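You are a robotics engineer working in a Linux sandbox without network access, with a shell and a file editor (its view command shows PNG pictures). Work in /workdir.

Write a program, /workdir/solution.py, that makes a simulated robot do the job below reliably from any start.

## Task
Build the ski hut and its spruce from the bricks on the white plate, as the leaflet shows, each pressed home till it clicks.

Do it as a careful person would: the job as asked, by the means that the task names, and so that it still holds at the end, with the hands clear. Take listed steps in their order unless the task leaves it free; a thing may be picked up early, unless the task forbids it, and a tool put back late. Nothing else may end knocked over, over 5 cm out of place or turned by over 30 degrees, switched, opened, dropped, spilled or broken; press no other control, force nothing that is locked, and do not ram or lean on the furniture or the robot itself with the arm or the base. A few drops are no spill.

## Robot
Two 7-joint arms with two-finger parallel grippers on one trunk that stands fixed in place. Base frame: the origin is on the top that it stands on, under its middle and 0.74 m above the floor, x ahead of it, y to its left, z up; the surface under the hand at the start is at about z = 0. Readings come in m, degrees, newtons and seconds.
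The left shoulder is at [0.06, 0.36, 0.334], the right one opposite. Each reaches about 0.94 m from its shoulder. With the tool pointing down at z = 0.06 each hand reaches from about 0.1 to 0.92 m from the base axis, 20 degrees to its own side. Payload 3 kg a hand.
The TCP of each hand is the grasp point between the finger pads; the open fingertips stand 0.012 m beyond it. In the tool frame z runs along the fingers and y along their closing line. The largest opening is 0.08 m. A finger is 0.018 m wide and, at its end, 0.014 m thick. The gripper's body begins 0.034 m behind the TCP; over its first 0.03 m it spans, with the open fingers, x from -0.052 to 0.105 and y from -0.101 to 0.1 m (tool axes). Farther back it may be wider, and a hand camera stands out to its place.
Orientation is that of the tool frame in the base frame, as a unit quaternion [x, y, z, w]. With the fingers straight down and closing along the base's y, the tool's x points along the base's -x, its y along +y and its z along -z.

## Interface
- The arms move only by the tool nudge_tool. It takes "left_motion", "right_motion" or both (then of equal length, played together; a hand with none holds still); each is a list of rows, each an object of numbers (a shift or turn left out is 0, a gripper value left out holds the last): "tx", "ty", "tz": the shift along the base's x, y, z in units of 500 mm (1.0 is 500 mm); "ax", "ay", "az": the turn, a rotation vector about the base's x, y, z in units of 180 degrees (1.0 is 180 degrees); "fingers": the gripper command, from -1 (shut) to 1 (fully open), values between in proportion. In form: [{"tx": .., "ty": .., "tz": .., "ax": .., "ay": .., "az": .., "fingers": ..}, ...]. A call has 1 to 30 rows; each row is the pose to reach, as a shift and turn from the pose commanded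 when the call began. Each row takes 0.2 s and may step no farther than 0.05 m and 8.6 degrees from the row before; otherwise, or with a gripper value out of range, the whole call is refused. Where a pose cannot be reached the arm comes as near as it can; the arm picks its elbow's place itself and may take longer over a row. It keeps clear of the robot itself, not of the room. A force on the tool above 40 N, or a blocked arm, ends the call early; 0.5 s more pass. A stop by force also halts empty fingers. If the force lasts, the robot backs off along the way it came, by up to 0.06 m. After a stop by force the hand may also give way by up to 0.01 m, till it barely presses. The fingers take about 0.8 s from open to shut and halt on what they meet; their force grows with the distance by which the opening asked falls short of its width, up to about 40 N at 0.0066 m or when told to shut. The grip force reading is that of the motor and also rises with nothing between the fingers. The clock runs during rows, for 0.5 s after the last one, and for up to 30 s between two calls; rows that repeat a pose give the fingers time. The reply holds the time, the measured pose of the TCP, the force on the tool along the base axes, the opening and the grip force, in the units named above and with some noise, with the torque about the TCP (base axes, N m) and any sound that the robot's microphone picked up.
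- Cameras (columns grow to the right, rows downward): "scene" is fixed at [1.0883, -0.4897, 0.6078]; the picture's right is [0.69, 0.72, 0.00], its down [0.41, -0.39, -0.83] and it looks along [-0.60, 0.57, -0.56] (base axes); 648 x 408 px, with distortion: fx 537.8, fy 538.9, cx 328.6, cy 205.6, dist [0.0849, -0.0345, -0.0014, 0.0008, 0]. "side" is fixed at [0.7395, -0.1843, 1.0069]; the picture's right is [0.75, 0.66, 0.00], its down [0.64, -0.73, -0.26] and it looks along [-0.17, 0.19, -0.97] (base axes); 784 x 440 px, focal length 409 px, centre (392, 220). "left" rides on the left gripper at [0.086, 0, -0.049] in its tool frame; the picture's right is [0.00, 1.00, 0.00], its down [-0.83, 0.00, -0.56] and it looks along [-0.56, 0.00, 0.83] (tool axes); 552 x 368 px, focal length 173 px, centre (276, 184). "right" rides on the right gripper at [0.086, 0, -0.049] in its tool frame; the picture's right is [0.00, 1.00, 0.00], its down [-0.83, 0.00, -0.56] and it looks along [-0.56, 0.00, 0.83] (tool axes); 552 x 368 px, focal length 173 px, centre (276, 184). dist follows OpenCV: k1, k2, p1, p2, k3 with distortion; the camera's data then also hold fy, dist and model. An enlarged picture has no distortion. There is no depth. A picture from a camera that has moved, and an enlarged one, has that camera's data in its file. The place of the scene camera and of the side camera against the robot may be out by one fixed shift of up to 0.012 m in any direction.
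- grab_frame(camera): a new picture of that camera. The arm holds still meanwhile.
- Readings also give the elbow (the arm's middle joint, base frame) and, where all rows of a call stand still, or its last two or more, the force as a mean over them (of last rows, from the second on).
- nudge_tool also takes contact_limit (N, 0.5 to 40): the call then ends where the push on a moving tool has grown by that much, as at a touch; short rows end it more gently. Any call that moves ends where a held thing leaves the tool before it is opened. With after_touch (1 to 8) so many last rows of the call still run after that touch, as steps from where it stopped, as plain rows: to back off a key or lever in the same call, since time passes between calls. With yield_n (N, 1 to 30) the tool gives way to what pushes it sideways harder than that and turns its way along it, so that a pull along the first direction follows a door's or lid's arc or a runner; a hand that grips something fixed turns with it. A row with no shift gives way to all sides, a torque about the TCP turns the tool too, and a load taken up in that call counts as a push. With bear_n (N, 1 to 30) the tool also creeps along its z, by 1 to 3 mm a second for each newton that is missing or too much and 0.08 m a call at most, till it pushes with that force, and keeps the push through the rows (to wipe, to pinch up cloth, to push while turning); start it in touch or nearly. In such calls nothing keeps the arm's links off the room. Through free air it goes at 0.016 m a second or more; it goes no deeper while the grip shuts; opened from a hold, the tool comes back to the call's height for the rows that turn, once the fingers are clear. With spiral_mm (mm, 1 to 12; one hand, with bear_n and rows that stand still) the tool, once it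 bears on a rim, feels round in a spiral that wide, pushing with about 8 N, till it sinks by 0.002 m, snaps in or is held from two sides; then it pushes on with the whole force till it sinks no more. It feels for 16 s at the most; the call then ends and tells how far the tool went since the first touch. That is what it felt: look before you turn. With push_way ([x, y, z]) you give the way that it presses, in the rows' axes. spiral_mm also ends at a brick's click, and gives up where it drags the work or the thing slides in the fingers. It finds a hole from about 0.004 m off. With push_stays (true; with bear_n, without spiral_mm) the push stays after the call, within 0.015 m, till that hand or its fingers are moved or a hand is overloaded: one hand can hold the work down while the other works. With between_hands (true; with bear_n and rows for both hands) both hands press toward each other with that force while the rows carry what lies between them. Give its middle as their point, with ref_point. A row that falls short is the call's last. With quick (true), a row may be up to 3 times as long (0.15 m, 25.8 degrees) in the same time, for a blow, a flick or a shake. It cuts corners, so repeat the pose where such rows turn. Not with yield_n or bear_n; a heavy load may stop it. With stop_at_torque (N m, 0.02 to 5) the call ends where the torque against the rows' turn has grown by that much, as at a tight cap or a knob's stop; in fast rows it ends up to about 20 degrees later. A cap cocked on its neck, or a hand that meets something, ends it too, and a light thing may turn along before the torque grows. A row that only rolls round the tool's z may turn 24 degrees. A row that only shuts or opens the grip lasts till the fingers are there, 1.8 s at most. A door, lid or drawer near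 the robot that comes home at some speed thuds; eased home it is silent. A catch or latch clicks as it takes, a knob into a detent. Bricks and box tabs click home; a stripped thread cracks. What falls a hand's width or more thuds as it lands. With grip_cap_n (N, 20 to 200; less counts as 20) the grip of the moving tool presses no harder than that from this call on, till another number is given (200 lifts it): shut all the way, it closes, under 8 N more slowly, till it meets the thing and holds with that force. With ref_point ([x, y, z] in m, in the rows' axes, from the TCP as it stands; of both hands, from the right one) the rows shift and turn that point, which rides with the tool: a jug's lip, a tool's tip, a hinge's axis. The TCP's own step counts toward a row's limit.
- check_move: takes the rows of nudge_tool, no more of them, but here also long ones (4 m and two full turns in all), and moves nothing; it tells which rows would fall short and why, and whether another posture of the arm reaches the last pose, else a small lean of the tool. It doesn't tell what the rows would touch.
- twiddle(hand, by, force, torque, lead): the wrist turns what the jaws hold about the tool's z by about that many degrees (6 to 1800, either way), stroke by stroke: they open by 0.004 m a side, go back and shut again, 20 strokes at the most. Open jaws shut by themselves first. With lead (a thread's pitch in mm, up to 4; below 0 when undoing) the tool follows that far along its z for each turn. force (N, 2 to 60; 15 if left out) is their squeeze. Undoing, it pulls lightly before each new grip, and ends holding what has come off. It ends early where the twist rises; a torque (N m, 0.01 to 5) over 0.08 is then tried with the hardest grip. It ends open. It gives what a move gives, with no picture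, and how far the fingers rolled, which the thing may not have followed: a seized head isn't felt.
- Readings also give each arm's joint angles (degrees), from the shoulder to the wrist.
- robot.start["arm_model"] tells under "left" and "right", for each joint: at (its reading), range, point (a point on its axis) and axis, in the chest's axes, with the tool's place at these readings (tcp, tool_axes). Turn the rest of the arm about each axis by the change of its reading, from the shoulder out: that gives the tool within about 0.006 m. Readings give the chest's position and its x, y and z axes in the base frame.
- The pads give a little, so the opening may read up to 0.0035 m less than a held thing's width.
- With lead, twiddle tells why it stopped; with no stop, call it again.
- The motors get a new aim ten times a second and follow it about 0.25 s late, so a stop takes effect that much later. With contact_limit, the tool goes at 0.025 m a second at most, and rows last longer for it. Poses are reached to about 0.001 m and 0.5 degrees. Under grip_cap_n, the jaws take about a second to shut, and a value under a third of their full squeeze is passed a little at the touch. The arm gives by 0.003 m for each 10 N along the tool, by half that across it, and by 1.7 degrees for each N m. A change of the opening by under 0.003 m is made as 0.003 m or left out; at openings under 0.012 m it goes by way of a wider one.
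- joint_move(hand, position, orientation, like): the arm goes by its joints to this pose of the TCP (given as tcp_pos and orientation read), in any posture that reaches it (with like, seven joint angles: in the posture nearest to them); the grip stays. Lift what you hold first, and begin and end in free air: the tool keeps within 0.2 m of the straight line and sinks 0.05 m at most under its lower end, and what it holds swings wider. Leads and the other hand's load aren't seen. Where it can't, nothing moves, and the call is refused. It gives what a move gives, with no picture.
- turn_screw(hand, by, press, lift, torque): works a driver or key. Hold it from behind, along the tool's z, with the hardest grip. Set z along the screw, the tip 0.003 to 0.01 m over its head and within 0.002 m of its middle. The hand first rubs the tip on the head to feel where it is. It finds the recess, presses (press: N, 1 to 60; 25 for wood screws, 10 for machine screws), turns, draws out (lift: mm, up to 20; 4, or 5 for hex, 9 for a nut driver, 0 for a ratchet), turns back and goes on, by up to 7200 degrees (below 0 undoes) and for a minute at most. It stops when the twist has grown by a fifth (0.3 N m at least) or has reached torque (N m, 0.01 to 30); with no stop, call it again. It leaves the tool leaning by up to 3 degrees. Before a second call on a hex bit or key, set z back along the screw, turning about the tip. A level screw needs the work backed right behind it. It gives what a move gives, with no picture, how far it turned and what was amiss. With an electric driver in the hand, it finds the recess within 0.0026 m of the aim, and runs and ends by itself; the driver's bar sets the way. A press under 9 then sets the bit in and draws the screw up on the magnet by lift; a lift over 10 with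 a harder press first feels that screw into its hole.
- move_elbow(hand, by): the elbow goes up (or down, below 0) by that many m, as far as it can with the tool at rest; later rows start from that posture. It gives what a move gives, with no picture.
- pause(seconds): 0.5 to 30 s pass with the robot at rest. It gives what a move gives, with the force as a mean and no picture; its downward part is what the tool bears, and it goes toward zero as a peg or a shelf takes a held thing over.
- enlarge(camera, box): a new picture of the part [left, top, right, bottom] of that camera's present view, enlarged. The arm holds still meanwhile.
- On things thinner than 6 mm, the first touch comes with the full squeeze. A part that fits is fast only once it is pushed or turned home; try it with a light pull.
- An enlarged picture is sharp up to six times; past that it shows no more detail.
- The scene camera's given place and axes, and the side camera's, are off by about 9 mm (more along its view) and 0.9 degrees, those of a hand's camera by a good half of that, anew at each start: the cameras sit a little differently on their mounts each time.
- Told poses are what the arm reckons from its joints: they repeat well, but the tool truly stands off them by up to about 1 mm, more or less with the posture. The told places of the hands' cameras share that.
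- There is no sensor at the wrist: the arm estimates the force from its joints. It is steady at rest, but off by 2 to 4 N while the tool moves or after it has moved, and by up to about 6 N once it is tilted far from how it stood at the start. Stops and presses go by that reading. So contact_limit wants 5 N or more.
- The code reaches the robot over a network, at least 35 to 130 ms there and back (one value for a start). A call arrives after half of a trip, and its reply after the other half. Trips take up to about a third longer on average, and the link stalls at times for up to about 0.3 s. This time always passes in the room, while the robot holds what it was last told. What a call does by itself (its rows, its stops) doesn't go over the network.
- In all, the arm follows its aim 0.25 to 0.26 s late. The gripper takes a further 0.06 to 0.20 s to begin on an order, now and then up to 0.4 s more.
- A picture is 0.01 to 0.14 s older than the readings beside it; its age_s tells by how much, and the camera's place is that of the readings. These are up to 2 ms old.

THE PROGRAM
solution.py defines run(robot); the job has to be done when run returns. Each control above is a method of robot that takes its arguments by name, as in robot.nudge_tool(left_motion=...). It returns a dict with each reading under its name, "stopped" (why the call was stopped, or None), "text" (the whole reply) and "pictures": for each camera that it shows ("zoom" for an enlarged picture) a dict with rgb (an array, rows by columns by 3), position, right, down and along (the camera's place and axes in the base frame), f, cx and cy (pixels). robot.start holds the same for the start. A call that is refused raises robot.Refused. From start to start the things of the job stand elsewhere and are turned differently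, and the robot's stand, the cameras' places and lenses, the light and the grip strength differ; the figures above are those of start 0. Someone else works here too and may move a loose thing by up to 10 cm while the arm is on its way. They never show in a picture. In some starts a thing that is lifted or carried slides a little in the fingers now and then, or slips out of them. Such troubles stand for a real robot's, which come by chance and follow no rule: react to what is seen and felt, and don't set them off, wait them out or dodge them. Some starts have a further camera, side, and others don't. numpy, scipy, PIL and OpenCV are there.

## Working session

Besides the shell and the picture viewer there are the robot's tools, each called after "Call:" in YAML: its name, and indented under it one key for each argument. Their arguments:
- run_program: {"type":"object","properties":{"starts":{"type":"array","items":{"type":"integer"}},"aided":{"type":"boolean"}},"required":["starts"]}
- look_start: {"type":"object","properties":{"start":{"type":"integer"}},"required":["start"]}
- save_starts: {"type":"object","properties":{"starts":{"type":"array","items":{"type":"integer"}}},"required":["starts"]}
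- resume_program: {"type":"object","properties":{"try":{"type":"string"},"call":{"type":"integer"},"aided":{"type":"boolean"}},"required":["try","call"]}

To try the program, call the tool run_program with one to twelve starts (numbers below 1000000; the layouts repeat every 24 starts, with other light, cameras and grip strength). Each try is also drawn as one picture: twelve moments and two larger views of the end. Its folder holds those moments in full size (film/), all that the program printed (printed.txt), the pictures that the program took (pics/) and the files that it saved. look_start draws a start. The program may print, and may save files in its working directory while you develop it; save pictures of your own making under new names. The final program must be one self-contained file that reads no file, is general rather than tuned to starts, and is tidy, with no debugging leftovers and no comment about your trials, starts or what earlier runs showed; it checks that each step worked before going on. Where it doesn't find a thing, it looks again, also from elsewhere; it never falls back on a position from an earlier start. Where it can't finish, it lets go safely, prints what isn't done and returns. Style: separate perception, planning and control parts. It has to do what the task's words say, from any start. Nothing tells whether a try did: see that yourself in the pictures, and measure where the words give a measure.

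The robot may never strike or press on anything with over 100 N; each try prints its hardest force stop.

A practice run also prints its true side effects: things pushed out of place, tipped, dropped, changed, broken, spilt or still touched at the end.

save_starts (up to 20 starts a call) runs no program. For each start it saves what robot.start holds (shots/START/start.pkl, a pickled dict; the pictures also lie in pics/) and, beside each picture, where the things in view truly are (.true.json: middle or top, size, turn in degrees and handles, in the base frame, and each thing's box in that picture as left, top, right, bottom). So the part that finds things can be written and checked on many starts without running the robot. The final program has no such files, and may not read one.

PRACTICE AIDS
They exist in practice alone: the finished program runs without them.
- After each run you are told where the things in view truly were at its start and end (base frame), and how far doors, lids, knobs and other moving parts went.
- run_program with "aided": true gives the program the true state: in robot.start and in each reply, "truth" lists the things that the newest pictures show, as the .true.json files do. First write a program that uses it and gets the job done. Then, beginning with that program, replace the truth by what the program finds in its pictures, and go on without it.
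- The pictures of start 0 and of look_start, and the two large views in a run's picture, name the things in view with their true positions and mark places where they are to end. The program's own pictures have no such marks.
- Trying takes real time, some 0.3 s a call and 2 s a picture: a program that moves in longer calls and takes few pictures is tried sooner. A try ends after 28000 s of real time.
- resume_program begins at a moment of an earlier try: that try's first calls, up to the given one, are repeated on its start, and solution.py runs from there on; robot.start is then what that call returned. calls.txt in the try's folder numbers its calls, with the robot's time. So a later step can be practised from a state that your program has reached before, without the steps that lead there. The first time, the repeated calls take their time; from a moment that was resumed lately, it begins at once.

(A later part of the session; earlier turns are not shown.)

```bash
cd /workdir && cat src/e_plan.py src/f_site.py
```

```text
# ======================================================================================
# Planning: clearance and paths
# ======================================================================================

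ROW_SHIFT, ROW_TURN = 0.04, 7.5 * DEG       # the longest step of one row
TRAVEL_HEIGHTS = (0.07, 0.11, 0.16, 0.24, 0.34)
KEEP_OFF = 0.098                            # the robot brings no hand nearer than this to the axis of an arm's foot
SQUEEZE = 3 * MM                            # how much of the safety margins may be given up in a tight place


def fixtures(chains):
    """The camera mast and the feet of the arms."""
    blocks = [Post.between((-0.062, -0.042, 0), (0.022, 0.042, 0.08)),
              Box.between((-0.13, -0.03, 0), (0.0, 0.03, 0.09)),
              Box.between((-0.11, -0.025, 0), (-0.01, 0.025, 1.2))]
    for chain in chains:
        foot = flat_pose(*chain.shoulder[:2], 0)
        blocks += [Box.between((-0.155, -0.096, 0), (0.0, 0.096, 0.025), foot),
                   Box.between((-0.155, -0.075, 0), (-0.01, 0.075, 0.14), foot)]
        blocks += [Post.between((-r, -r, 0), (r, r, top), foot) for r, top in ((0.072, 0.04), (0.066, 0.1), (0.059, 0.25))]
    return blocks


class Surroundings:
    """What one arm has to keep clear of: the table, big blocks, the other arm and bricks."""

    def __init__(self, chain, blocks, other_arm, bricks):
        self.chain, self.blocks, self.other_arm = chain, blocks, other_arm
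        self.crowns = np.concatenate([np.zeros((0, 3))] + [apply(b.pose, b.shape.crown) for b in bricks])

    def room(self, tools, joints, opening, load=None):
        """The least room beyond the safety margins at any of these poses; `load` is a brick in the tool frame."""
        chain, fingers = self.chain, finger_blocks(opening) + ([load.bulk] if load else [])
        tips = np.concatenate([block.corners() for block in fingers])
        body, tips = (np.einsum("nab,kb->nka", tools[:, :3, :3], p) + tools[:, None, :3, 3]
                      for p in (HAND_POINTS, tips))
        hand, balls = np.concatenate([body, tips], 1), chain.balls(joints)
        moving, own = chain.ball_link >= 2, chain.ball_link <= 1
        rooms = [math.inf if body[..., 2].min() > 5 * MM else -1]
        for block in self.blocks:
            if block.distance(tools[:, :3, 3]).min() < 0.2:
                rooms.append(block.distance(hand).min() - 7 * MM)
            rooms.append((block.distance(balls[:, moving]) - chain.ball_radius[moving]).min() - 5 * MM)
        centres, radii, axes = self.other_arm
        rooms.append((apart(hand[:, ::5], balls[:, own]) - chain.ball_radius[own]).min() - 20 * MM)
        rooms.append((apart(hand[:, ::5], centres[None]) - radii).min() - 22 * MM)
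        rooms.append((apart(balls, centres[None]) - radii - chain.ball_radius[:, None]).min() - 12 * MM)
        off_axes = apart(body[..., :2], axes[None]).min() - KEEP_OFF
        rooms.append(max(off_axes, off_axes / 2))
        for tool, low_body, low_tip in zip(tools, body[..., 2].min(1), tips[..., 2].min(1)):
            away = np.linalg.norm(self.crowns[:, :2] - tool[:2, 3], axis=1)
            for blocks, low, span, margin in ((HAND_BLOCKS, low_body, 0.17, 5 * MM), (fingers, low_tip, 0.09, 0.6 * MM)):
                points = self.crowns[(away < span) & (self.crowns[:, 2] > low - 0.02)]
                if len(points):
                    points = apply(invert(tool), points)
                    rooms += [block.distance(points).min() - margin for block in blocks]
        return min(rooms)

    def allows(self, tools, opening, load=None, spare=0.0, seed=None):
        """Whether the arm can follow these poses, one after the other, and keep clear."""
        if not len(tools):
            return True
        joints, sound = self.chain.solve(tools, seed)
        smooth = len(tools) < 2 or np.abs(np.diff(joints, axis=0)).max() < 30 * DEG
        return bool(sound.all() and smooth and self.room(np.array(tools), joints, opening, load) >= spare)

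    def swing(self, start, end):
        """The glide between two poses that turns the hand the way round which its last joint allows."""
        (first, last), _ = self.chain.solve([start, end])
        turn = self.chain.sense * ((last[0] - last[6]) - (first[0] - first[6]))
        return glide(start, end, turn + wrapped(heading_of(end) - heading_of(start) - turn))

    def route(self, start, end, opening, load=None, floor=0.0):
        """Legs of poses from `start` to `end`: up, across (above `floor` if it can be) and down; or None."""
        def clear(leg, spare):
            inner = [tool for tool in leg if min(np.linalg.norm((tool - other)[:2, 3]) for other in (start, end)) > 0.07]
            return self.allows(leg, opening, load, -SQUEEZE) and self.allows(inner, opening, load, spare)

        def dislike(way):
            height, detour = way
            return height + 0.1 * detour + (height < floor)

        lowest = (max if load else min)(start[2, 3], end[2, 3])
        heights = {lowest, max(lowest, floor), *(height for height in TRAVEL_HEIGHTS if height > lowest + 0.02)}
        sidesteps = [(reach * math.cos(a), reach * math.sin(a), 0) for reach in (0.11, 0.22) for a in np.arange(8) * 45 * DEG]
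        for height, detour in sorted(itertools.product(heights, (False, True)), key=dislike):
            a, b = (raised(tool, max(0, height - tool[2, 3])) for tool in (start, end))
            up, down = glide(start, a), glide(b, end)
            if not (clear(up, 0) and clear(down, 0)):
                continue
            vias = [shifted(tool, step) for tool in (a, b) for step in sidesteps] if detour else [a]
            for via in sorted(vias, key=lambda via: gap(a, via)[0] + gap(via, b)[0]):
                across = self.swing(a, via), self.swing(via, b)
                if all(clear(leg, 8 * MM) for leg in sorted(across, key=len)):
                    return [leg for leg in (up, *across, down) if leg]
        return None


def apart(points, others):
    return np.linalg.norm(points[:, :, None] - others[:, None], axis=-1)


def wrapped(angle):
    return (angle + math.pi) % (2 * math.pi) - math.pi


def tool_pose(position, heading, tilt=0.0, roll=0.0):
    """Fingers down, turned to `heading`; a tilt above zero lifts the camera's side of the hand."""
    return pose(position, (0, 0, heading)) @ pose(rotvec=(roll, tilt, 0)) @ FINGERS_DOWN


def heading_of(tool):
    return math.atan2(-tool[0, 1], tool[1, 1])


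def glide(start, end, turn=None):
    """Poses a row apart from `start` (left out) to `end`, turning about the vertical by `turn`."""
    if max(gap(start, end)) < 1e-6:
        return []
    heading = heading_of(start)
    turn = wrapped(heading_of(end) - heading) if turn is None else turn
    first, last = (rotvec_of(flat_pose(0, 0, -heading_of(tool)) @ tool @ invert(FINGERS_DOWN)) for tool in (start, end))
    shift = end[:3, 3] - start[:3, 3]
    count = math.ceil(max(np.linalg.norm(shift) / ROW_SHIFT, math.hypot(turn, np.linalg.norm(last - first)) / ROW_TURN))
    return [pose(start[:3, 3] + t * shift, (0, 0, heading + t * turn)) @ pose(rotvec=first + t * (last - first)) @ FINGERS_DOWN
            for t in np.arange(1, count + 1) / count]


# ======================================================================================
# Planning: grasps and transfers
# ======================================================================================

PICK_RISE, SEAT_RISE = 0.06, 0.032          # how far from a loose brick, and above a seat, the hand waits and looks
PICK_SLACK, RELEASE_SLACK = 0.014, 0.005    # how much wider than the brick the fingers open
WIDEST = 0.08
SHALLOW_DEPTH = 8.5 * MM                    # how far the fingers reach down a brick that has neighbours at its seat
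TILTS = np.array([0, 12, -12, 24, -22, 35]) * DEG


@dataclass(eq=False)
class Grasp:
    tool: np.ndarray        # the tool's pose in the brick's frame
    width: float            # 0 where the shut fingers only bear on top of the brick
    cost: float
    hover: float = 0.0      # how far above its seat the brick must be let go; 0 if the grip can press it home

    def opening(self, slack):
        return min(WIDEST, self.width + slack)


def square_grasp(shape, degrees, tilt, low, offset, hover=0.0):
    """Fingers that close along the brick's y turned by `degrees`, with their lowest edge `low` above its foot."""
    tool = tool_pose((offset, 0, low + TIP * math.cos(tilt) + 0.009 * abs(math.sin(tilt))), degrees * DEG, tilt)
    tool = shifted(tool, -0.6 * TIP * tool[:3, 2] * (1, 1, 0))
    width = np.ptp(shape.corners @ tool[:3, 1])
    return Grasp(tool, width, 0.04 * abs(tilt) / DEG + 0.5 * (width > 0.05) + 0.7 * (shape is LONG and offset != 0), hover)


def square_grasps(shape):
    """Ways to hold an upright brick by two opposite walls, the plainest first."""
    grasps = []
    for degrees in range(0, 360, 30 if shape is ROUND else 180 if shape is SLOPE else 90):
        offsets = (-6 * MM,) if shape is SLOPE else (0, -0.014, 0.014) if shape is LONG and degrees % 180 == 0 else (0,)
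        for offset in offsets:
            low = 1.5 * MM if shape is FLAT else STUD_HEIGHT + 3.5 * MM
            grasps += [square_grasp(shape, degrees, tilt, low, offset) for tilt in TILTS]
            if shape is not FLAT:
                grasps.append(square_grasp(shape, degrees, 0, shape.height - SHALLOW_DEPTH, offset,
                                           hover=STUD_HEIGHT + SHALLOW_DEPTH + 1.0 * MM))
    return sorted(grasps, key=lambda grasp: grasp.cost)


def touching_pose(point, heading, tilt):
    """The tool's pose with the lowest part of the shut fingers on the point."""
    return tool_pose(point, heading, tilt) @ pose((0.009 * np.sign(tilt), 0, -TIP))


def touches(brick, off_centre):
    """Ways to bear on a brick from above, on the middle of its top or toward its rim."""
    points = apply(brick.pose, np.vstack([brick.shape.corners, brick.shape.crown]))
    top = points[points[:, 2] > points[:, 2].max() - 1.5 * MM]
    for heading, tilt in itertools.product(np.arange(0, 360, 15) * DEG, np.array([0, 25, -25, 42, 55]) * DEG):
        toward_hand = np.sign(tilt) * np.array([math.cos(heading), math.sin(heading), 0])
        point = top.mean(0) + off_centre * (top[(top @ toward_hand).argmax()] - top.mean(0)) * (tilt != 0)
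        yield Grasp(invert(brick.pose) @ touching_pose(point, heading, tilt), 0, 0.01 * abs(tilt) / DEG)


GRASPS = {shape: square_grasps(shape) for shape in SHAPES}


@dataclass
class Hold:
    """One arm with one grasp at one place."""
    side: str
    grasp: Grasp
    frame: np.ndarray       # the brick's pose there
    at_seat: bool = False
    room: float = -math.inf
    cost: float = math.inf

    @property
    def tool(self):
        return self.frame @ self.grasp.tool

    @property
    def entry(self):
        """Where the hand waits and looks before it goes in."""
        if self.at_seat:
            return raised(self.tool, SEAT_RISE + self.grasp.hover)
        return shifted(self.tool, PICK_RISE * unit((0, 0, 1) - self.tool[:3, 2]))

    def judged(self, around):
        """Works out the room and the cost; a hold that the arm can't get to keeps an endless cost."""
        chain, tool = around[self.side].chain, raised(self.tool, self.grasp.hover if self.at_seat else 0)
        if np.linalg.norm((tool[:3, 3] - 0.207 * tool[:3, 2] - chain.shoulder)[:2]) > 0.81:
            return self
        tools = np.array([tool, (tool + self.entry) / 2, self.entry])
        joints, sound = chain.solve(tools)
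        to_limit = np.minimum(joints - chain.low, chain.high - joints).min()
        if sound.all() and to_limit > 8 * DEG:
            self.room = around[self.side].room(tools, joints, self.grasp.opening(RELEASE_SLACK if self.at_seat else PICK_SLACK))
            if self.room > (0 if self.at_seat or not self.grasp.width else 1.5 * MM):
                strain = max(0, 1 - to_limit / (30 * DEG)) + max(0, 1 - (joints[:, 3].min() - 36 * DEG) / (25 * DEG))
                self.cost = 0.5 * strain + 0.8 * max(0, 1 - self.room / (12 * MM))
        return self


def feasible(holds):
    return [hold for hold in holds if hold.cost < math.inf]


@dataclass
class Transfer:
    brick: Brick
    take: Hold
    put: Hold
    seat: Brick = None      # None where the brick only comes to another place on the table


class Planner:
    """Chooses the arm, the grasp and, where one grasp can't do it, a place to set the brick down between."""

    def __init__(self, site):
        self.site, self.random = site, np.random.default_rng(0)
        self.failures = []      # holds that were tried in vain

    def bad_marks(self, hold):
        return sum(hold.side == other.side and np.all(np.less(gap(hold.tool, other.tool), (0.012, 10 * DEG)))
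                   for other in self.failures)

    def untried_spots(self, without=None):
        spots = self.site.free_spots(without)
        for hold in self.failures:
            spots = spots[np.linalg.norm(spots - hold.frame[:2, 3], axis=1) > 0.04]
        return spots

    def seat_holds(self, seat, site):
        """The ways to bring a brick to its seat: with a grip that can press it home if there is one."""
        frame, screens, around = site.plate @ seat.pose, [brick.bulk for brick in site.assembly()], site.surroundings()
        top = apply(raised(frame, 8 * MM), seat.shape.crown)
        for shallow in (False, True):
            holds = feasible(Hold(side, grasp, frame, at_seat=True).judged(around)
                             for side in around for grasp in GRASPS[seat.shape] if bool(grasp.hover) == shallow)
            for hold in holds:
                hidden = np.any([screen.hides(apply(hold.tool, CAMERA_PLACE), top) for screen in screens], 0).mean()
                hold.cost += hold.grasp.cost + 3 * hidden + 0.3 * (hold.side != site.working) + self.bad_marks(hold)
            if holds:
                return sorted(holds, key=lambda hold: hold.cost)
        return []

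    def direct(self, brick, puts, around):
        """The ways to take the brick with one of the grasps that suit its seat, as (cost, take, put)."""
        ways = []
        for put in puts:
            if len(ways) > 3 and put.cost > min(way[0] for way in ways):
                break
            for take in feasible(Hold(put.side, put.grasp, frame).judged(around) for frame in brick.shape.alike(brick.pose)):
                distance, turn = gap(take.frame, put.frame)
                if self.bad_marks(take) < 2:
                    ways.append((put.cost + take.cost + distance + 0.1 * turn + self.bad_marks(take), take, put))
        return sorted(ways, key=lambda way: way[0])

    def approachable(self, take, around):
        return around[take.side].route(self.site.rest_pose(take.side), take.entry, take.grasp.opening(PICK_SLACK)) is not None

    def passable(self, transfer, around):
        take, put = transfer.take, transfer.put
        load = transfer.brick.moved(invert(take.tool))
        return around[take.side].route(take.entry, put.entry, take.grasp.width, load) is not None and self.approachable(take, around)

    def relay(self, brick, puts, around):
        """A transfer to a free spot from which one of the `puts` can take the brick on."""
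        takes = feasible(Hold(side, grasp, brick.pose).judged(around)
                         for side in around for grasp in GRASPS[brick.shape] if not grasp.hover)
        takes = sorted((take for take in takes if self.bad_marks(take) < 2),
                       key=lambda take: take.cost + take.grasp.cost + self.bad_marks(take))
        spots = self.untried_spots(brick)
        detour = sum(weight * np.linalg.norm(spots - frame[:2, 3], axis=1) for weight, frame in ((1, brick.pose), (1.5, self.site.plate)))
        takes, tries = takes[:5], 0
        for spot, turn in itertools.product(spots[np.argsort(detour)][:60], np.array([0, 45, -45, 90, -90, 135, -135, 180]) * DEG):
            there = Brick(brick.shape, brick.colour, flat_pose(*spot, yaw_of(brick.pose) + turn))
            for take in takes:
                put = Hold(take.side, take.grasp, there.pose).judged(around)
                if put.cost < 0.4:
                    if any(onward.cost < 0.4 for _, onward, _ in self.direct(there, puts[:6], around)):
                        if self.passable(Transfer(brick, take, put), around):
                            return Transfer(brick, take, put)
                        takes = takes[1:] + takes[:1]
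                        tries += 1
                    break
            if tries > 8:
                break
        return None

    def slide(self, brick, _, around):
        """A transfer that draws a brick which can't be gripped over the table, to where there is more room."""
        ends = self.site.slide_ends(brick)
        for off_centre in (0, 0.6):
            takes = feasible(Hold(side, touch, brick.pose).judged(around) for touch in touches(brick, off_centre) for side in around)
            takes = sorted(takes, key=lambda take: take.cost + take.grasp.cost + self.bad_marks(take))
            takes = (take for take in takes if self.approachable(take, around))
            takes = list(itertools.islice(takes, 6))
            for end, take in itertools.product(ends[:40], takes):
                put = Hold(take.side, take.grasp, end).judged(around)
                if put.cost < math.inf and around[take.side].allows(glide(take.tool, put.tool), 0):
                    return Transfer(brick, take, put)
        return None

    def way_to_set_down(self, side, tool, load):
        """A hold on the nearest free spot where the arm can leave the brick that it has, or None."""
        around, spots = self.site.surroundings(), self.untried_spots()
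        grasp = Grasp(invert(load.pose), np.ptp(apply(load.pose, load.shape.corners)[:, 1]), 0)
        spots = spots[np.argsort(np.linalg.norm(spots - tool[:2, 3], axis=1))]
        for spot, turn in itertools.product(spots, np.array([0, 45, -45, 90, -90]) * DEG):
            put = Hold(side, grasp, flat_pose(*spot, yaw_of(tool @ load.pose) + turn)).judged(around)
            if put.cost < 0.4 and around[side].route(tool, put.entry, grasp.width, load) is not None:
                return put
        return None

    def next_transfer(self, seats):
        """The next transfer that brings one of these seats nearer to being filled, or None."""
        site, options, relays = self.site, [], []
        for seat in seats:
            puts = self.seat_holds(seat, site)
            for brick in (brick for brick in site.loose if puts and brick.like(seat)):
                around = site.surroundings(without=brick)
                options += [(cost, Transfer(brick, take, put, seat), around) for cost, take, put in self.direct(brick, puts, around)]
                relays.append((brick, puts, around))
        for _, transfer, around in sorted(options, key=lambda option: option[0])[:6]:
            if self.passable(transfer, around):
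                return transfer
        return next(filter(None, (means(*relay) for means in (self.relay, self.slide) for relay in relays)), None)

    def trouble_with(self, plate):
        """How hard the open seats would be to fill with the plate in this pose."""
        site, total = copy.copy(self.site), 0.0
        site.plate, site.loose, site.working = plate, [], None
        for seat in self.site.open_seats():
            holds = self.seat_holds(seat, site)
            total += holds[0].cost + 3 * bool(holds[0].grasp.hover) if holds else 100
            site.built = site.built + [seat]
        return total


# ======================================================================================
# What is known about the site
# ======================================================================================

class Site:
    """The robot's picture of its table: the plate, the bricks on and off it, and what stands around."""

    def __init__(self, chains):
        self.chains = chains
        self.fixtures = fixtures(chains.values())
        self.furniture = []
        self.plate = None
        self.plate_in_doubt = False
        self.built = []         # the seats that are filled, in the plate's frame
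        self.loose = []
        self.ground = []        # points where bricks were seen lying: the table is sound between them
        self.working = None     # the arm that is out over the table; the other one is parked

    def rest_pose(self, side):
        shoulder = self.chains[side].shoulder
        return tool_pose((0.40, shoulder[1] + math.copysign(0.12, shoulder[1]), 0.42), 0)

    def model(self):
        """The plate with what is built on it, in the plate's frame."""
        return [PLATE, *self.built]

    def assembly(self):
        return [] if self.plate is None else [brick.moved(self.plate) for brick in self.model()]

    def safe_height(self):
        """The height at which a hand with a brick passes over all that is built, wherever that stands."""
        return max(brick.pose[2, 3] + brick.shape.height for brick in [*self.model(), *self.loose]) + 0.04

    def surplus(self, brick):
        """By how many the known loose bricks of this kind outnumber its open seats."""
        return sum(brick.like(other) for other in self.loose) - sum(brick.like(seat) for seat in self.open_seats())

    def open_seats(self):
        return [seat for seat in SEATS if seat not in self.built]

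    def missing(self):
        """The open seats of a kind of which too few loose bricks are known."""
        return [seat for seat in self.open_seats() if self.surplus(seat) < 0]

    def within_reach(self, point):
        return any(math.dist(point[:2], chain.shoulder[:2]) < 0.95 for chain in self.chains.values())

    def note(self, brick):
        """Enters a brick that was just seen, in place of any that was thought to lie there."""
        self.loose = [other for other in self.loose if gap(other.pose, brick.pose)[0] > 0.024] + [brick]
        self.ground.append(brick.pose[:2, 3])

    def surroundings(self, without=None):
        """For each arm, what it has to keep clear of while the other one is parked."""
        bricks = self.assembly() + [brick for brick in self.loose if brick is not without]
        around = {}
        for side, other in itertools.permutations(self.chains):
            chain, rest = self.chains[other], self.rest_pose(other)
            hand = apply(rest, [(0, -0.06, -0.06), (0, 0.06, -0.06), (0.07, 0, -0.06), (0, 0, -0.02)])
            balls = np.vstack([chain.balls(chain.solve(rest)[0])[0], hand]), np.append(chain.ball_radius, [0.06] * 4)
            axes = np.array([c.shoulder[:2] for c in self.chains.values()])
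            around[side] = Surroundings(self.chains[side], self.fixtures + self.furniture, (*balls, axes), bricks)
        return around

    def on_ground(self, spots):
        """Which of the points lie where the table is known to be."""
        hull = cv2.convexHull(np.float32(self.ground))
        return np.array([cv2.pointPolygonTest(hull, (float(x), float(y)), True) > -1 * MM for x, y, _ in spots], bool)

    def clearance(self, points, without=None):
        """How far the points are from the nearest brick, and from the nearest big block."""
        bricks = [brick.bulk for brick in self.assembly() + self.loose if brick is not without]
        return [np.min([block.distance(points) for block in blocks], 0) for blocks in (bricks, self.fixtures + self.furniture)]

    def free_spots(self, without=None):
        """Places on the table, as (x, y), with room to set a brick down."""
        spots = grid(*[np.arange(low, high, 0.03) for low, high in zip(np.min(self.ground, 0), np.max(self.ground, 0))], [0.01])
        return spots[self.on_ground(spots) & (np.minimum(*self.clearance(spots, without)) > 0.055), :2]

    def slide_ends(self, brick):
        """The poses to which a brick can be slid in a straight line, the handiest first."""
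        skin, ends = surface_points([brick.bulk], 0.011), []
        least = min(4 * MM, np.min(self.clearance(skin, brick)) - 0.5 * MM)
        for angle in np.arange(0, 360, 15) * DEG:
            shifts = np.outer(np.arange(1, 19) * 0.01, (math.cos(angle), math.sin(angle), 0))
            spots = brick.bulk.pose[:3, 3] + shifts
            free = self.on_ground(spots) & (np.min(self.clearance(skin + shifts[:, None], brick), (0, 2)) > least)
            to_bricks, to_blocks = self.clearance(spots, brick)
            stretch = np.min([np.linalg.norm((spots - chain.shoulder)[:, :2], axis=1) for chain in self.chains.values()], 0)
            costs = np.maximum([(0.055 - to_bricks) / 0.03, (0.15 - to_blocks) / 0.07, (stretch - 0.7) / 0.08], 0).sum(0)
            ends += [(cost + 2 * np.linalg.norm(shift), shifted(brick.pose, shift))
                     for cost, shift, ok in zip(costs, shifts, np.cumprod(free)) if ok][2::2]
        return [end for _, end in sorted(ends, key=lambda entry: entry[0])]
```

```bash
cd /workdir && cat src/g_arm.py src/h_job.py
```

```text
# ======================================================================================
# Control: one arm, its fingers and its camera
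# ======================================================================================

WRIGGLE = 3.5 * DEG         # a twist to and fro that lets a brick slide on the studs while the plate stays


class Hindered(Exception):
    """A step didn't come out as planned."""


class Link:
    """The line to the robot; it keeps the newest readings and counts the clicks that are heard."""

    def __init__(self, robot):
        self.robot, self.reading, self.clicks = robot, robot.start, 0

    def call(self, control, **arguments):
        try:
            reply = getattr(self.robot, control)(**arguments)
        except self.robot.Refused as refusal:
            raise Hindered(f"{control} was refused: {refusal}") from refusal
        if "left_tcp_pos" in reply:
            self.reading = reply
        self.clicks += any(line.startswith("heard") and "click" in line for line in reply["text"].splitlines())
        return reply


class Arm:
    MOST_ROWS = 20

    def __init__(self, link, side):
        self.link, self.side = link, side
        self.chain = Chain(link.reading["arm_model"][side], chest_pose(link.reading))
        self.lens = link.reading["pictures"][side]
        self.mount = invert(self.tool) @ camera_pose(self.lens)
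        self.correction = np.eye(4)         # from the camera's pose as told to its true one

    def read(self, name):
        return np.array(self.link.reading[f"{self.side}_{name}"], float)

    @property
    def tool(self):
        return pose(self.read("tcp_pos"), Rotation.from_quat(self.read("orientation")).as_rotvec())

    @property
    def opening(self):
        return float(self.read("opening"))

    # ---- motion

    def _motion(self, steps, opening=None):
        rows = [dict(zip(("tx", "ty", "tz", "ax", "ay", "az"), np.append(np.divide(shift, 0.5), np.divide(turn, math.pi)).tolist()))
                for shift, turn in steps]
        if opening is not None:
            rows[0]["fingers"] = float(np.clip(2 * opening / WIDEST - 1, -1, 1))
        return {f"{self.side}_motion": rows}

    def _steps(self, poses):
        start = self.tool
        return [(p[:3, 3] - start[:3, 3], rotvec_of(p @ invert(start))) for p in poses]

    def send(self, steps, opening=None, **options):
        """Plays rows of (shift, rotation vector), each counted from the pose commanded so far."""
        return self.link.call("nudge_tool", **self._motion(steps, opening), **options)

    def within_reach(self, poses, opening):
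        """The first poses, up to a little before any that the robot says it would fall short of."""
        text = self.link.call("check_move", **self._motion(self._steps(poses), opening))["text"]
        short = re.search(r"fall short: row (\d+)", text)
        return poses[:max(0, int(short[1]) - 3)] if short else poses

    def follow(self, poses, opening=None, **options):
        """Moves through the poses; raises Hindered if the arm is stopped or can't get there."""
        elbow_up = False
        while poses:
            poses = [p for a, b in zip([self.tool, *poses], poses) for p in glide(a, b)] or poses[-1:]
            part = self.within_reach(poses[:self.MOST_ROWS], opening)
            if not part:
                if elbow_up:
                    raise Hindered(f"the {self.side} arm can't go on along its way")
                self.raise_elbow()
                elbow_up = True
                continue
            reply = self.send(self._steps(part), opening, **options)
            if reply["stopped"]:
                raise Hindered(f"the {self.side} arm was stopped: {reply['stopped']}")
            distance, angle = gap(self.tool, part[-1])
            if distance > 6 * MM or angle > 3 * DEG:
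                raise Hindered(f"the {self.side} arm fell short by {distance / MM:.0f} mm")
            poses, elbow_up = poses[len(part):], False

    def go(self, target, opening=None, **options):
        self.follow(glide(self.tool, target), opening, **options)

    def settle(self, target, offset, share):
        """Makes that share of a small move, by way of a pose `offset` from its end so that the joints come unstuck."""
        step = invert(self.tool) @ target
        target = self.tool @ pose(share * step[:3, 3], share * rotvec_of(step))
        via = shifted(target, offset) @ flat_pose(0, 0, 0.6 * DEG)
        self.send(self._steps([*glide(self.tool, via), via, target]))

    def press(self, free, limit, drag=None, ease=True):
        """Pushes straight down, `free` of the way through air, till a click is heard or the force reaches `limit`.

        Once in touch, the tool wriggles aside and round by `drag` (x, y, angle). With `ease` the push is taken off at the end.
        """
        start, idle, clicks = self.tool, self.read("wrist_force")[2], self.link.clicks
        course, ordered, step = start, np.zeros((2, 3)), free + 2 * MM

        def beyond(frame):
            return np.array([self.tool[:3, 3] - frame[:3, 3], rotvec_of(self.tool @ invert(frame))])

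        while self.link.clicks == clicks and self.read("wrist_force")[2] - idle < limit and -ordered[0, 2] < free + 0.024:
            move = -beyond(course)
            move[0, 2] = -step
            rows = [move / 2, move]
            if drag is not None and self.read("wrist_force")[2] - idle > 2.5:
                move, twist = np.array([(*drag[:2], 0), (0, 0, drag[2])]), np.array([(0, 0, 0), (0, 0, WRIGGLE)])
                rows = [move * (k + 1) / 24 + twist * (-1) ** (k // 2) * min(1, (23 - k) // 2 / 4) for k in range(24)]
                course, drag = shifted(start, move[0]) @ flat_pose(0, 0, -drag[2]), None
            if self.send(rows)["stopped"]:
                return
            ordered, step = ordered + move, 2 * MM
        if ease:
            self.send([beyond(start) - ordered])

    def set_fingers(self, opening):
        self.send([((0, 0, 0), (0, 0, 0))], opening)

    def raise_elbow(self):
        """Brings the elbow back over the arm's plane, where the planner expects it."""
        if abs(self.read("joint angles")[2]) > 8:
            self.link.call("move_elbow", hand=self.side, by=0.2)

    # ---- camera

    def _view(self, picture):
        blocks = finger_blocks(self.opening) + HAND_BLOCKS[:1]
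        return View.of(picture, self.correction, [block.moved(self.tool) for block in blocks])

    def look(self):
        return self._view(self.link.call("grab_frame", camera=self.side)["pictures"][self.side])

    def look_at(self, point, radius):
        """An enlarged view of what lies within `radius` of the point."""
        size = np.array(self.lens["rgb"].shape[1::-1])
        wide = View(self.lens["rgb"], self.tool @ self.mount @ self.correction, self.lens["f"], size / 2)
        pixels = wide.project(point + radius * np.vstack([np.eye(3), -np.eye(3)]) * (1, 1, 0.5))
        half = size / 2 * np.clip((np.ptp(pixels, axis=0) / size).max(), 1 / 6, 1)
        middle = np.clip((pixels.min(0) + pixels.max(0)) / 2, half, size - half)
        box = np.rint([*(middle - half), *(middle + half)]).astype(int).tolist()
        return self._view(self.link.call("enlarge", camera=self.side, box=box)["pictures"]["zoom"])


# ======================================================================================
# Control: looking over the site
# ======================================================================================

LOOKOUT_HEIGHT = 0.38
LOOKOUTS = [(0.62, 0.06, -25), (0.25, 0.10, -90)]          # x, y and heading of the left hand; the right one mirrors them
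MORE_LOOKOUTS = [(0.30, 0.22, 0), (0.66, 0.22, 40), (0.42, -0.12, -60), (0.50, 0.0, -150)]


class Crew:
    """The two arms at their site: one moves at a time, along planned routes."""

    def __init__(self, robot):
        self.link = Link(robot)
        self.arms = {side: Arm(self.link, side) for side in ("left", "right")}
        self.site = Site({side: arm.chain for side, arm in self.arms.items()})

    def get_ready(self):
        for side, arm in self.arms.items():
            arm.go(raised(arm.tool, self.site.rest_pose(side)[2, 3] - arm.tool[2, 3]), WIDEST)
            arm.go(self.site.rest_pose(side))

    def park(self):
        side = self.site.working
        if side:
            self.travel(self.arms[side], self.site.rest_pose(side))
            self.site.working = None

    def use(self, side):
        if self.site.working != side:
            self.park()
            self.site.working = side
        return self.arms[side]

    def travel(self, arm, target, opening=None, load=None):
        around = self.site.surroundings()[arm.side]
        legs = around.route(arm.tool, target, opening or arm.opening, load, self.site.safe_height())
        if legs is None:
            raise Hindered(f"the {arm.side} arm has no clear way")
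        for leg in legs:
            arm.follow(leg, opening)
            arm.raise_elbow()


class Surveyor:
    """Fills in the site from the hand cameras."""

    def __init__(self, crew):
        self.crew, self.site = crew, crew.site
        self.sightings = {side: [] for side in crew.arms}

    def tour(self, lookouts, sides=None):
        """Brings a hand to each of the lookouts that it can reach, and yields its arm there."""
        for side in sides or sorted(self.crew.arms, key=lambda side: side != self.site.working):
            sense = 1 if side == "left" else -1
            for x, y, heading in lookouts:
                arm = self.crew.use(side)
                try:
                    self.crew.travel(arm, tool_pose((x, sense * y, LOOKOUT_HEIGHT), sense * heading * DEG, 20 * DEG), WIDEST)
                except Hindered as trouble:
                    print(f"A lookout is passed over: {trouble}.")
                    continue
                yield arm

    def survey(self):
        """Finds the furniture and the plate, calibrates the cameras and then finds the bricks."""
        views = []
        for arm in self.tour(LOOKOUTS):
            views.append((arm, arm.look()))
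            self.sight_plate(arm, views[-1][1])
        self.map_room([view for _, view in views])
        for arm in self.tour(MORE_LOOKOUTS) if self.site.plate is None else ():
            if self.sight_plate(arm, arm.look()):
                break
        if self.site.plate is None:
            raise Hindered("the white plate isn't found")
        for side in sorted(self.crew.arms, key=lambda side: side != self.site.working):
            self.calibrate_camera(self.crew.use(side))
            for arm in self.tour(LOOKOUTS, [side]):
                self.scan(arm)
        for arm, view in views:
            view.camera = view.camera @ arm.correction
        self.map_room([view for _, view in views])
        if self.site.missing():
            self.review()

    def map_room(self, views):
        foot = find_leaflet(views)
        leaflet = leaflet_blocks(foot)
        self.site.furniture = leaflet + find_bins(views, leaflet + self.site.fixtures)
        self.site.ground += list(apply(foot, [(-0.2, 0, 0), (0.2, 0, 0)])[:, :2])
        self.site.ground += [chain.shoulder[:2] for chain in self.site.chains.values()]

    def sight_plate(self, arm, view):
        """Looks for the bare plate from afar and notes the sighting for the camera's calibration."""
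        for guess in TableMap(view, self.site.fixtures).plate_guesses()[:3]:
            close = arm.look_at(guess[:3, 3], 0.1)
            fit = locate_bare_plate(close, guess, 6 * DEG)
            if fit:
                self.note_plate(arm, close, fit)
                return True
        return False

    def note_plate(self, arm, view, fit):
        known = fit.pose if self.site.plate is None else self.site.plate
        frame = min(BASE.alike(fit.pose), key=lambda frame: gap(frame, known)[1])
        self.sightings[arm.side].append((view.camera @ invert(arm.correction), invert(view.camera) @ frame))
        self.site.plate = flat_pose(*frame[:2, 3], yaw_of(frame))

    def calibration_poses(self, arm):
        """Four poses close over the plate, with the hand turned as differently as it can be."""
        around, options = self.site.surroundings()[arm.side], []
        outward = self.site.plate[:3, 3] - arm.chain.shoulder
        outward[2] = 0
        spot = self.site.plate[:3, 3] - unit(outward) * max(0, np.linalg.norm(outward) - 0.74)
        for turn in range(12):
            for height in (0.09, 0.14, 0.2):
                tool = tool_pose(spot + (0, 0, height), turn * 30 * DEG)
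                tool = tool @ pose((0, 0.03 * (-1) ** turn, 0))
                if around.allows([tool], WIDEST, spare=0.015):
                    options.append((arm.chain.solve(tool)[0][0, 6], tool))
                    break
        options.sort(key=lambda option: option[0])
        return [options[k][1] for k in np.unique(np.linspace(0.5, len(options) - 1, 4).astype(int))] if options else []

    def sight_plate_closely(self, arm):
        """Sights the plate from each calibration pose; gives the misfit of the calibration that follows."""
        sightings, count = self.sightings[arm.side], 0
        for tool in self.calibration_poses(arm):
            try:
                self.crew.travel(arm, tool, WIDEST)
            except Hindered as trouble:
                print(f"A look at the plate is left out: {trouble}.")
                continue
            if sightings:
                arm.correction, self.site.plate, _ = calibrate(sightings, self.site.plate)
            view = arm.look_at(self.site.plate[:3, 3], 0.085)
            fit = locate_bare_plate(view, self.site.plate, 2 * DEG)
            if fit:
                self.note_plate(arm, view, fit)
                count += 1
        if count < 2:
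            return math.inf
        arm.correction, self.site.plate, misfit = calibrate(sightings, self.site.plate)
        return misfit

    def calibrate_camera(self, arm):
        """Measures how the camera sits on its mount; begins anew if the sightings don't agree."""
        for tolerance in (0.5 * MM, 0.7 * MM, 1.2 * MM, 2 * MM):
            if self.sight_plate_closely(arm) < tolerance:
                return
            self.sightings[arm.side].clear()
            arm.correction = np.eye(4)
            for _ in self.tour(LOOKOUTS + MORE_LOOKOUTS, [arm.side]):
                if self.sight_plate(arm, arm.look()):
                    break
        raise Hindered(f"the {arm.side} camera can't be calibrated on the plate")

    def track_plate(self, arm):
        """Finds the plate with what is built on it, also if it was pushed away."""
        site, wide = self.site, arm.look()
        if not wide.shows(site.plate[:3, 3], border=25):
            return
        view = arm.look_at(site.plate[:3, 3], 0.1)
        fit = locate(view, site.model(), site.plate, 6 * MM, 2 * DEG)
        if not is_sound(view, site.model(), fit):
            guesses = TableMap(wide, site.fixtures + site.furniture).assembly_guesses(site.model(), site.plate)[:4]
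            view = arm.look_at(guesses[0][:3, 3], 0.11)
            fit = max((locate(view, site.model(), guess, 0.018, 7 * DEG) for guess in guesses), key=lambda fit: fit.quality)
            if not is_sound(view, site.model(), fit):
                return
        frames = [fit.pose] if site.built else BASE.alike(fit.pose)
        site.plate = levelled(min(frames, key=lambda frame: gap(frame, site.plate)[1]))
        site.plate_in_doubt = False

    def review(self):
        """Looks the site over again, from as many places as it takes to find the plate and all the bricks."""
        site = self.site
        for arm in itertools.chain(self.look_over(site.working), self.tour(LOOKOUTS), self.tour(MORE_LOOKOUTS)):
            if site.plate_in_doubt:
                self.track_plate(arm)
            self.scan(arm)
            if not site.plate_in_doubt and not site.missing():
                return
        if site.plate_in_doubt:
            raise Hindered("the white plate isn't found")

    def look_over(self, side):
        """Lifts the working hand to where it sees far around, and yields its arm there."""
        if side:
            arm = self.crew.arms[side]
            around = self.site.surroundings()[side]
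            for height in (0.3, 0.22, 0.15):
                if around.allows(glide(arm.tool, raised(arm.tool, height - arm.tool[2, 3])), WIDEST):
                    arm.go(raised(arm.tool, height - arm.tool[2, 3]), WIDEST)
                    yield arm
                    break

    def scan(self, arm, near=None):
        """Brings the list of loose bricks up to date with what this hand's camera sees."""
        site = self.site
        table = TableMap(arm.look(), site.fixtures + site.furniture + site.assembly())
        site.loose = [brick for brick in site.loose if not table.is_bare(brick)]
        table.explain([brick for brick in site.loose if site.surplus(brick) <= 0])
        for spot in itertools.islice(filter(site.within_reach, table.spots()), 40):
            if site.missing() or near is not None and math.dist(spot[:2], near[:2]) < 0.08:
                brick = identify(arm.look_at(spot, 0.065), spot, site.assembly())
                if brick:
                    site.note(brick)
                    table.explain([brick])
```

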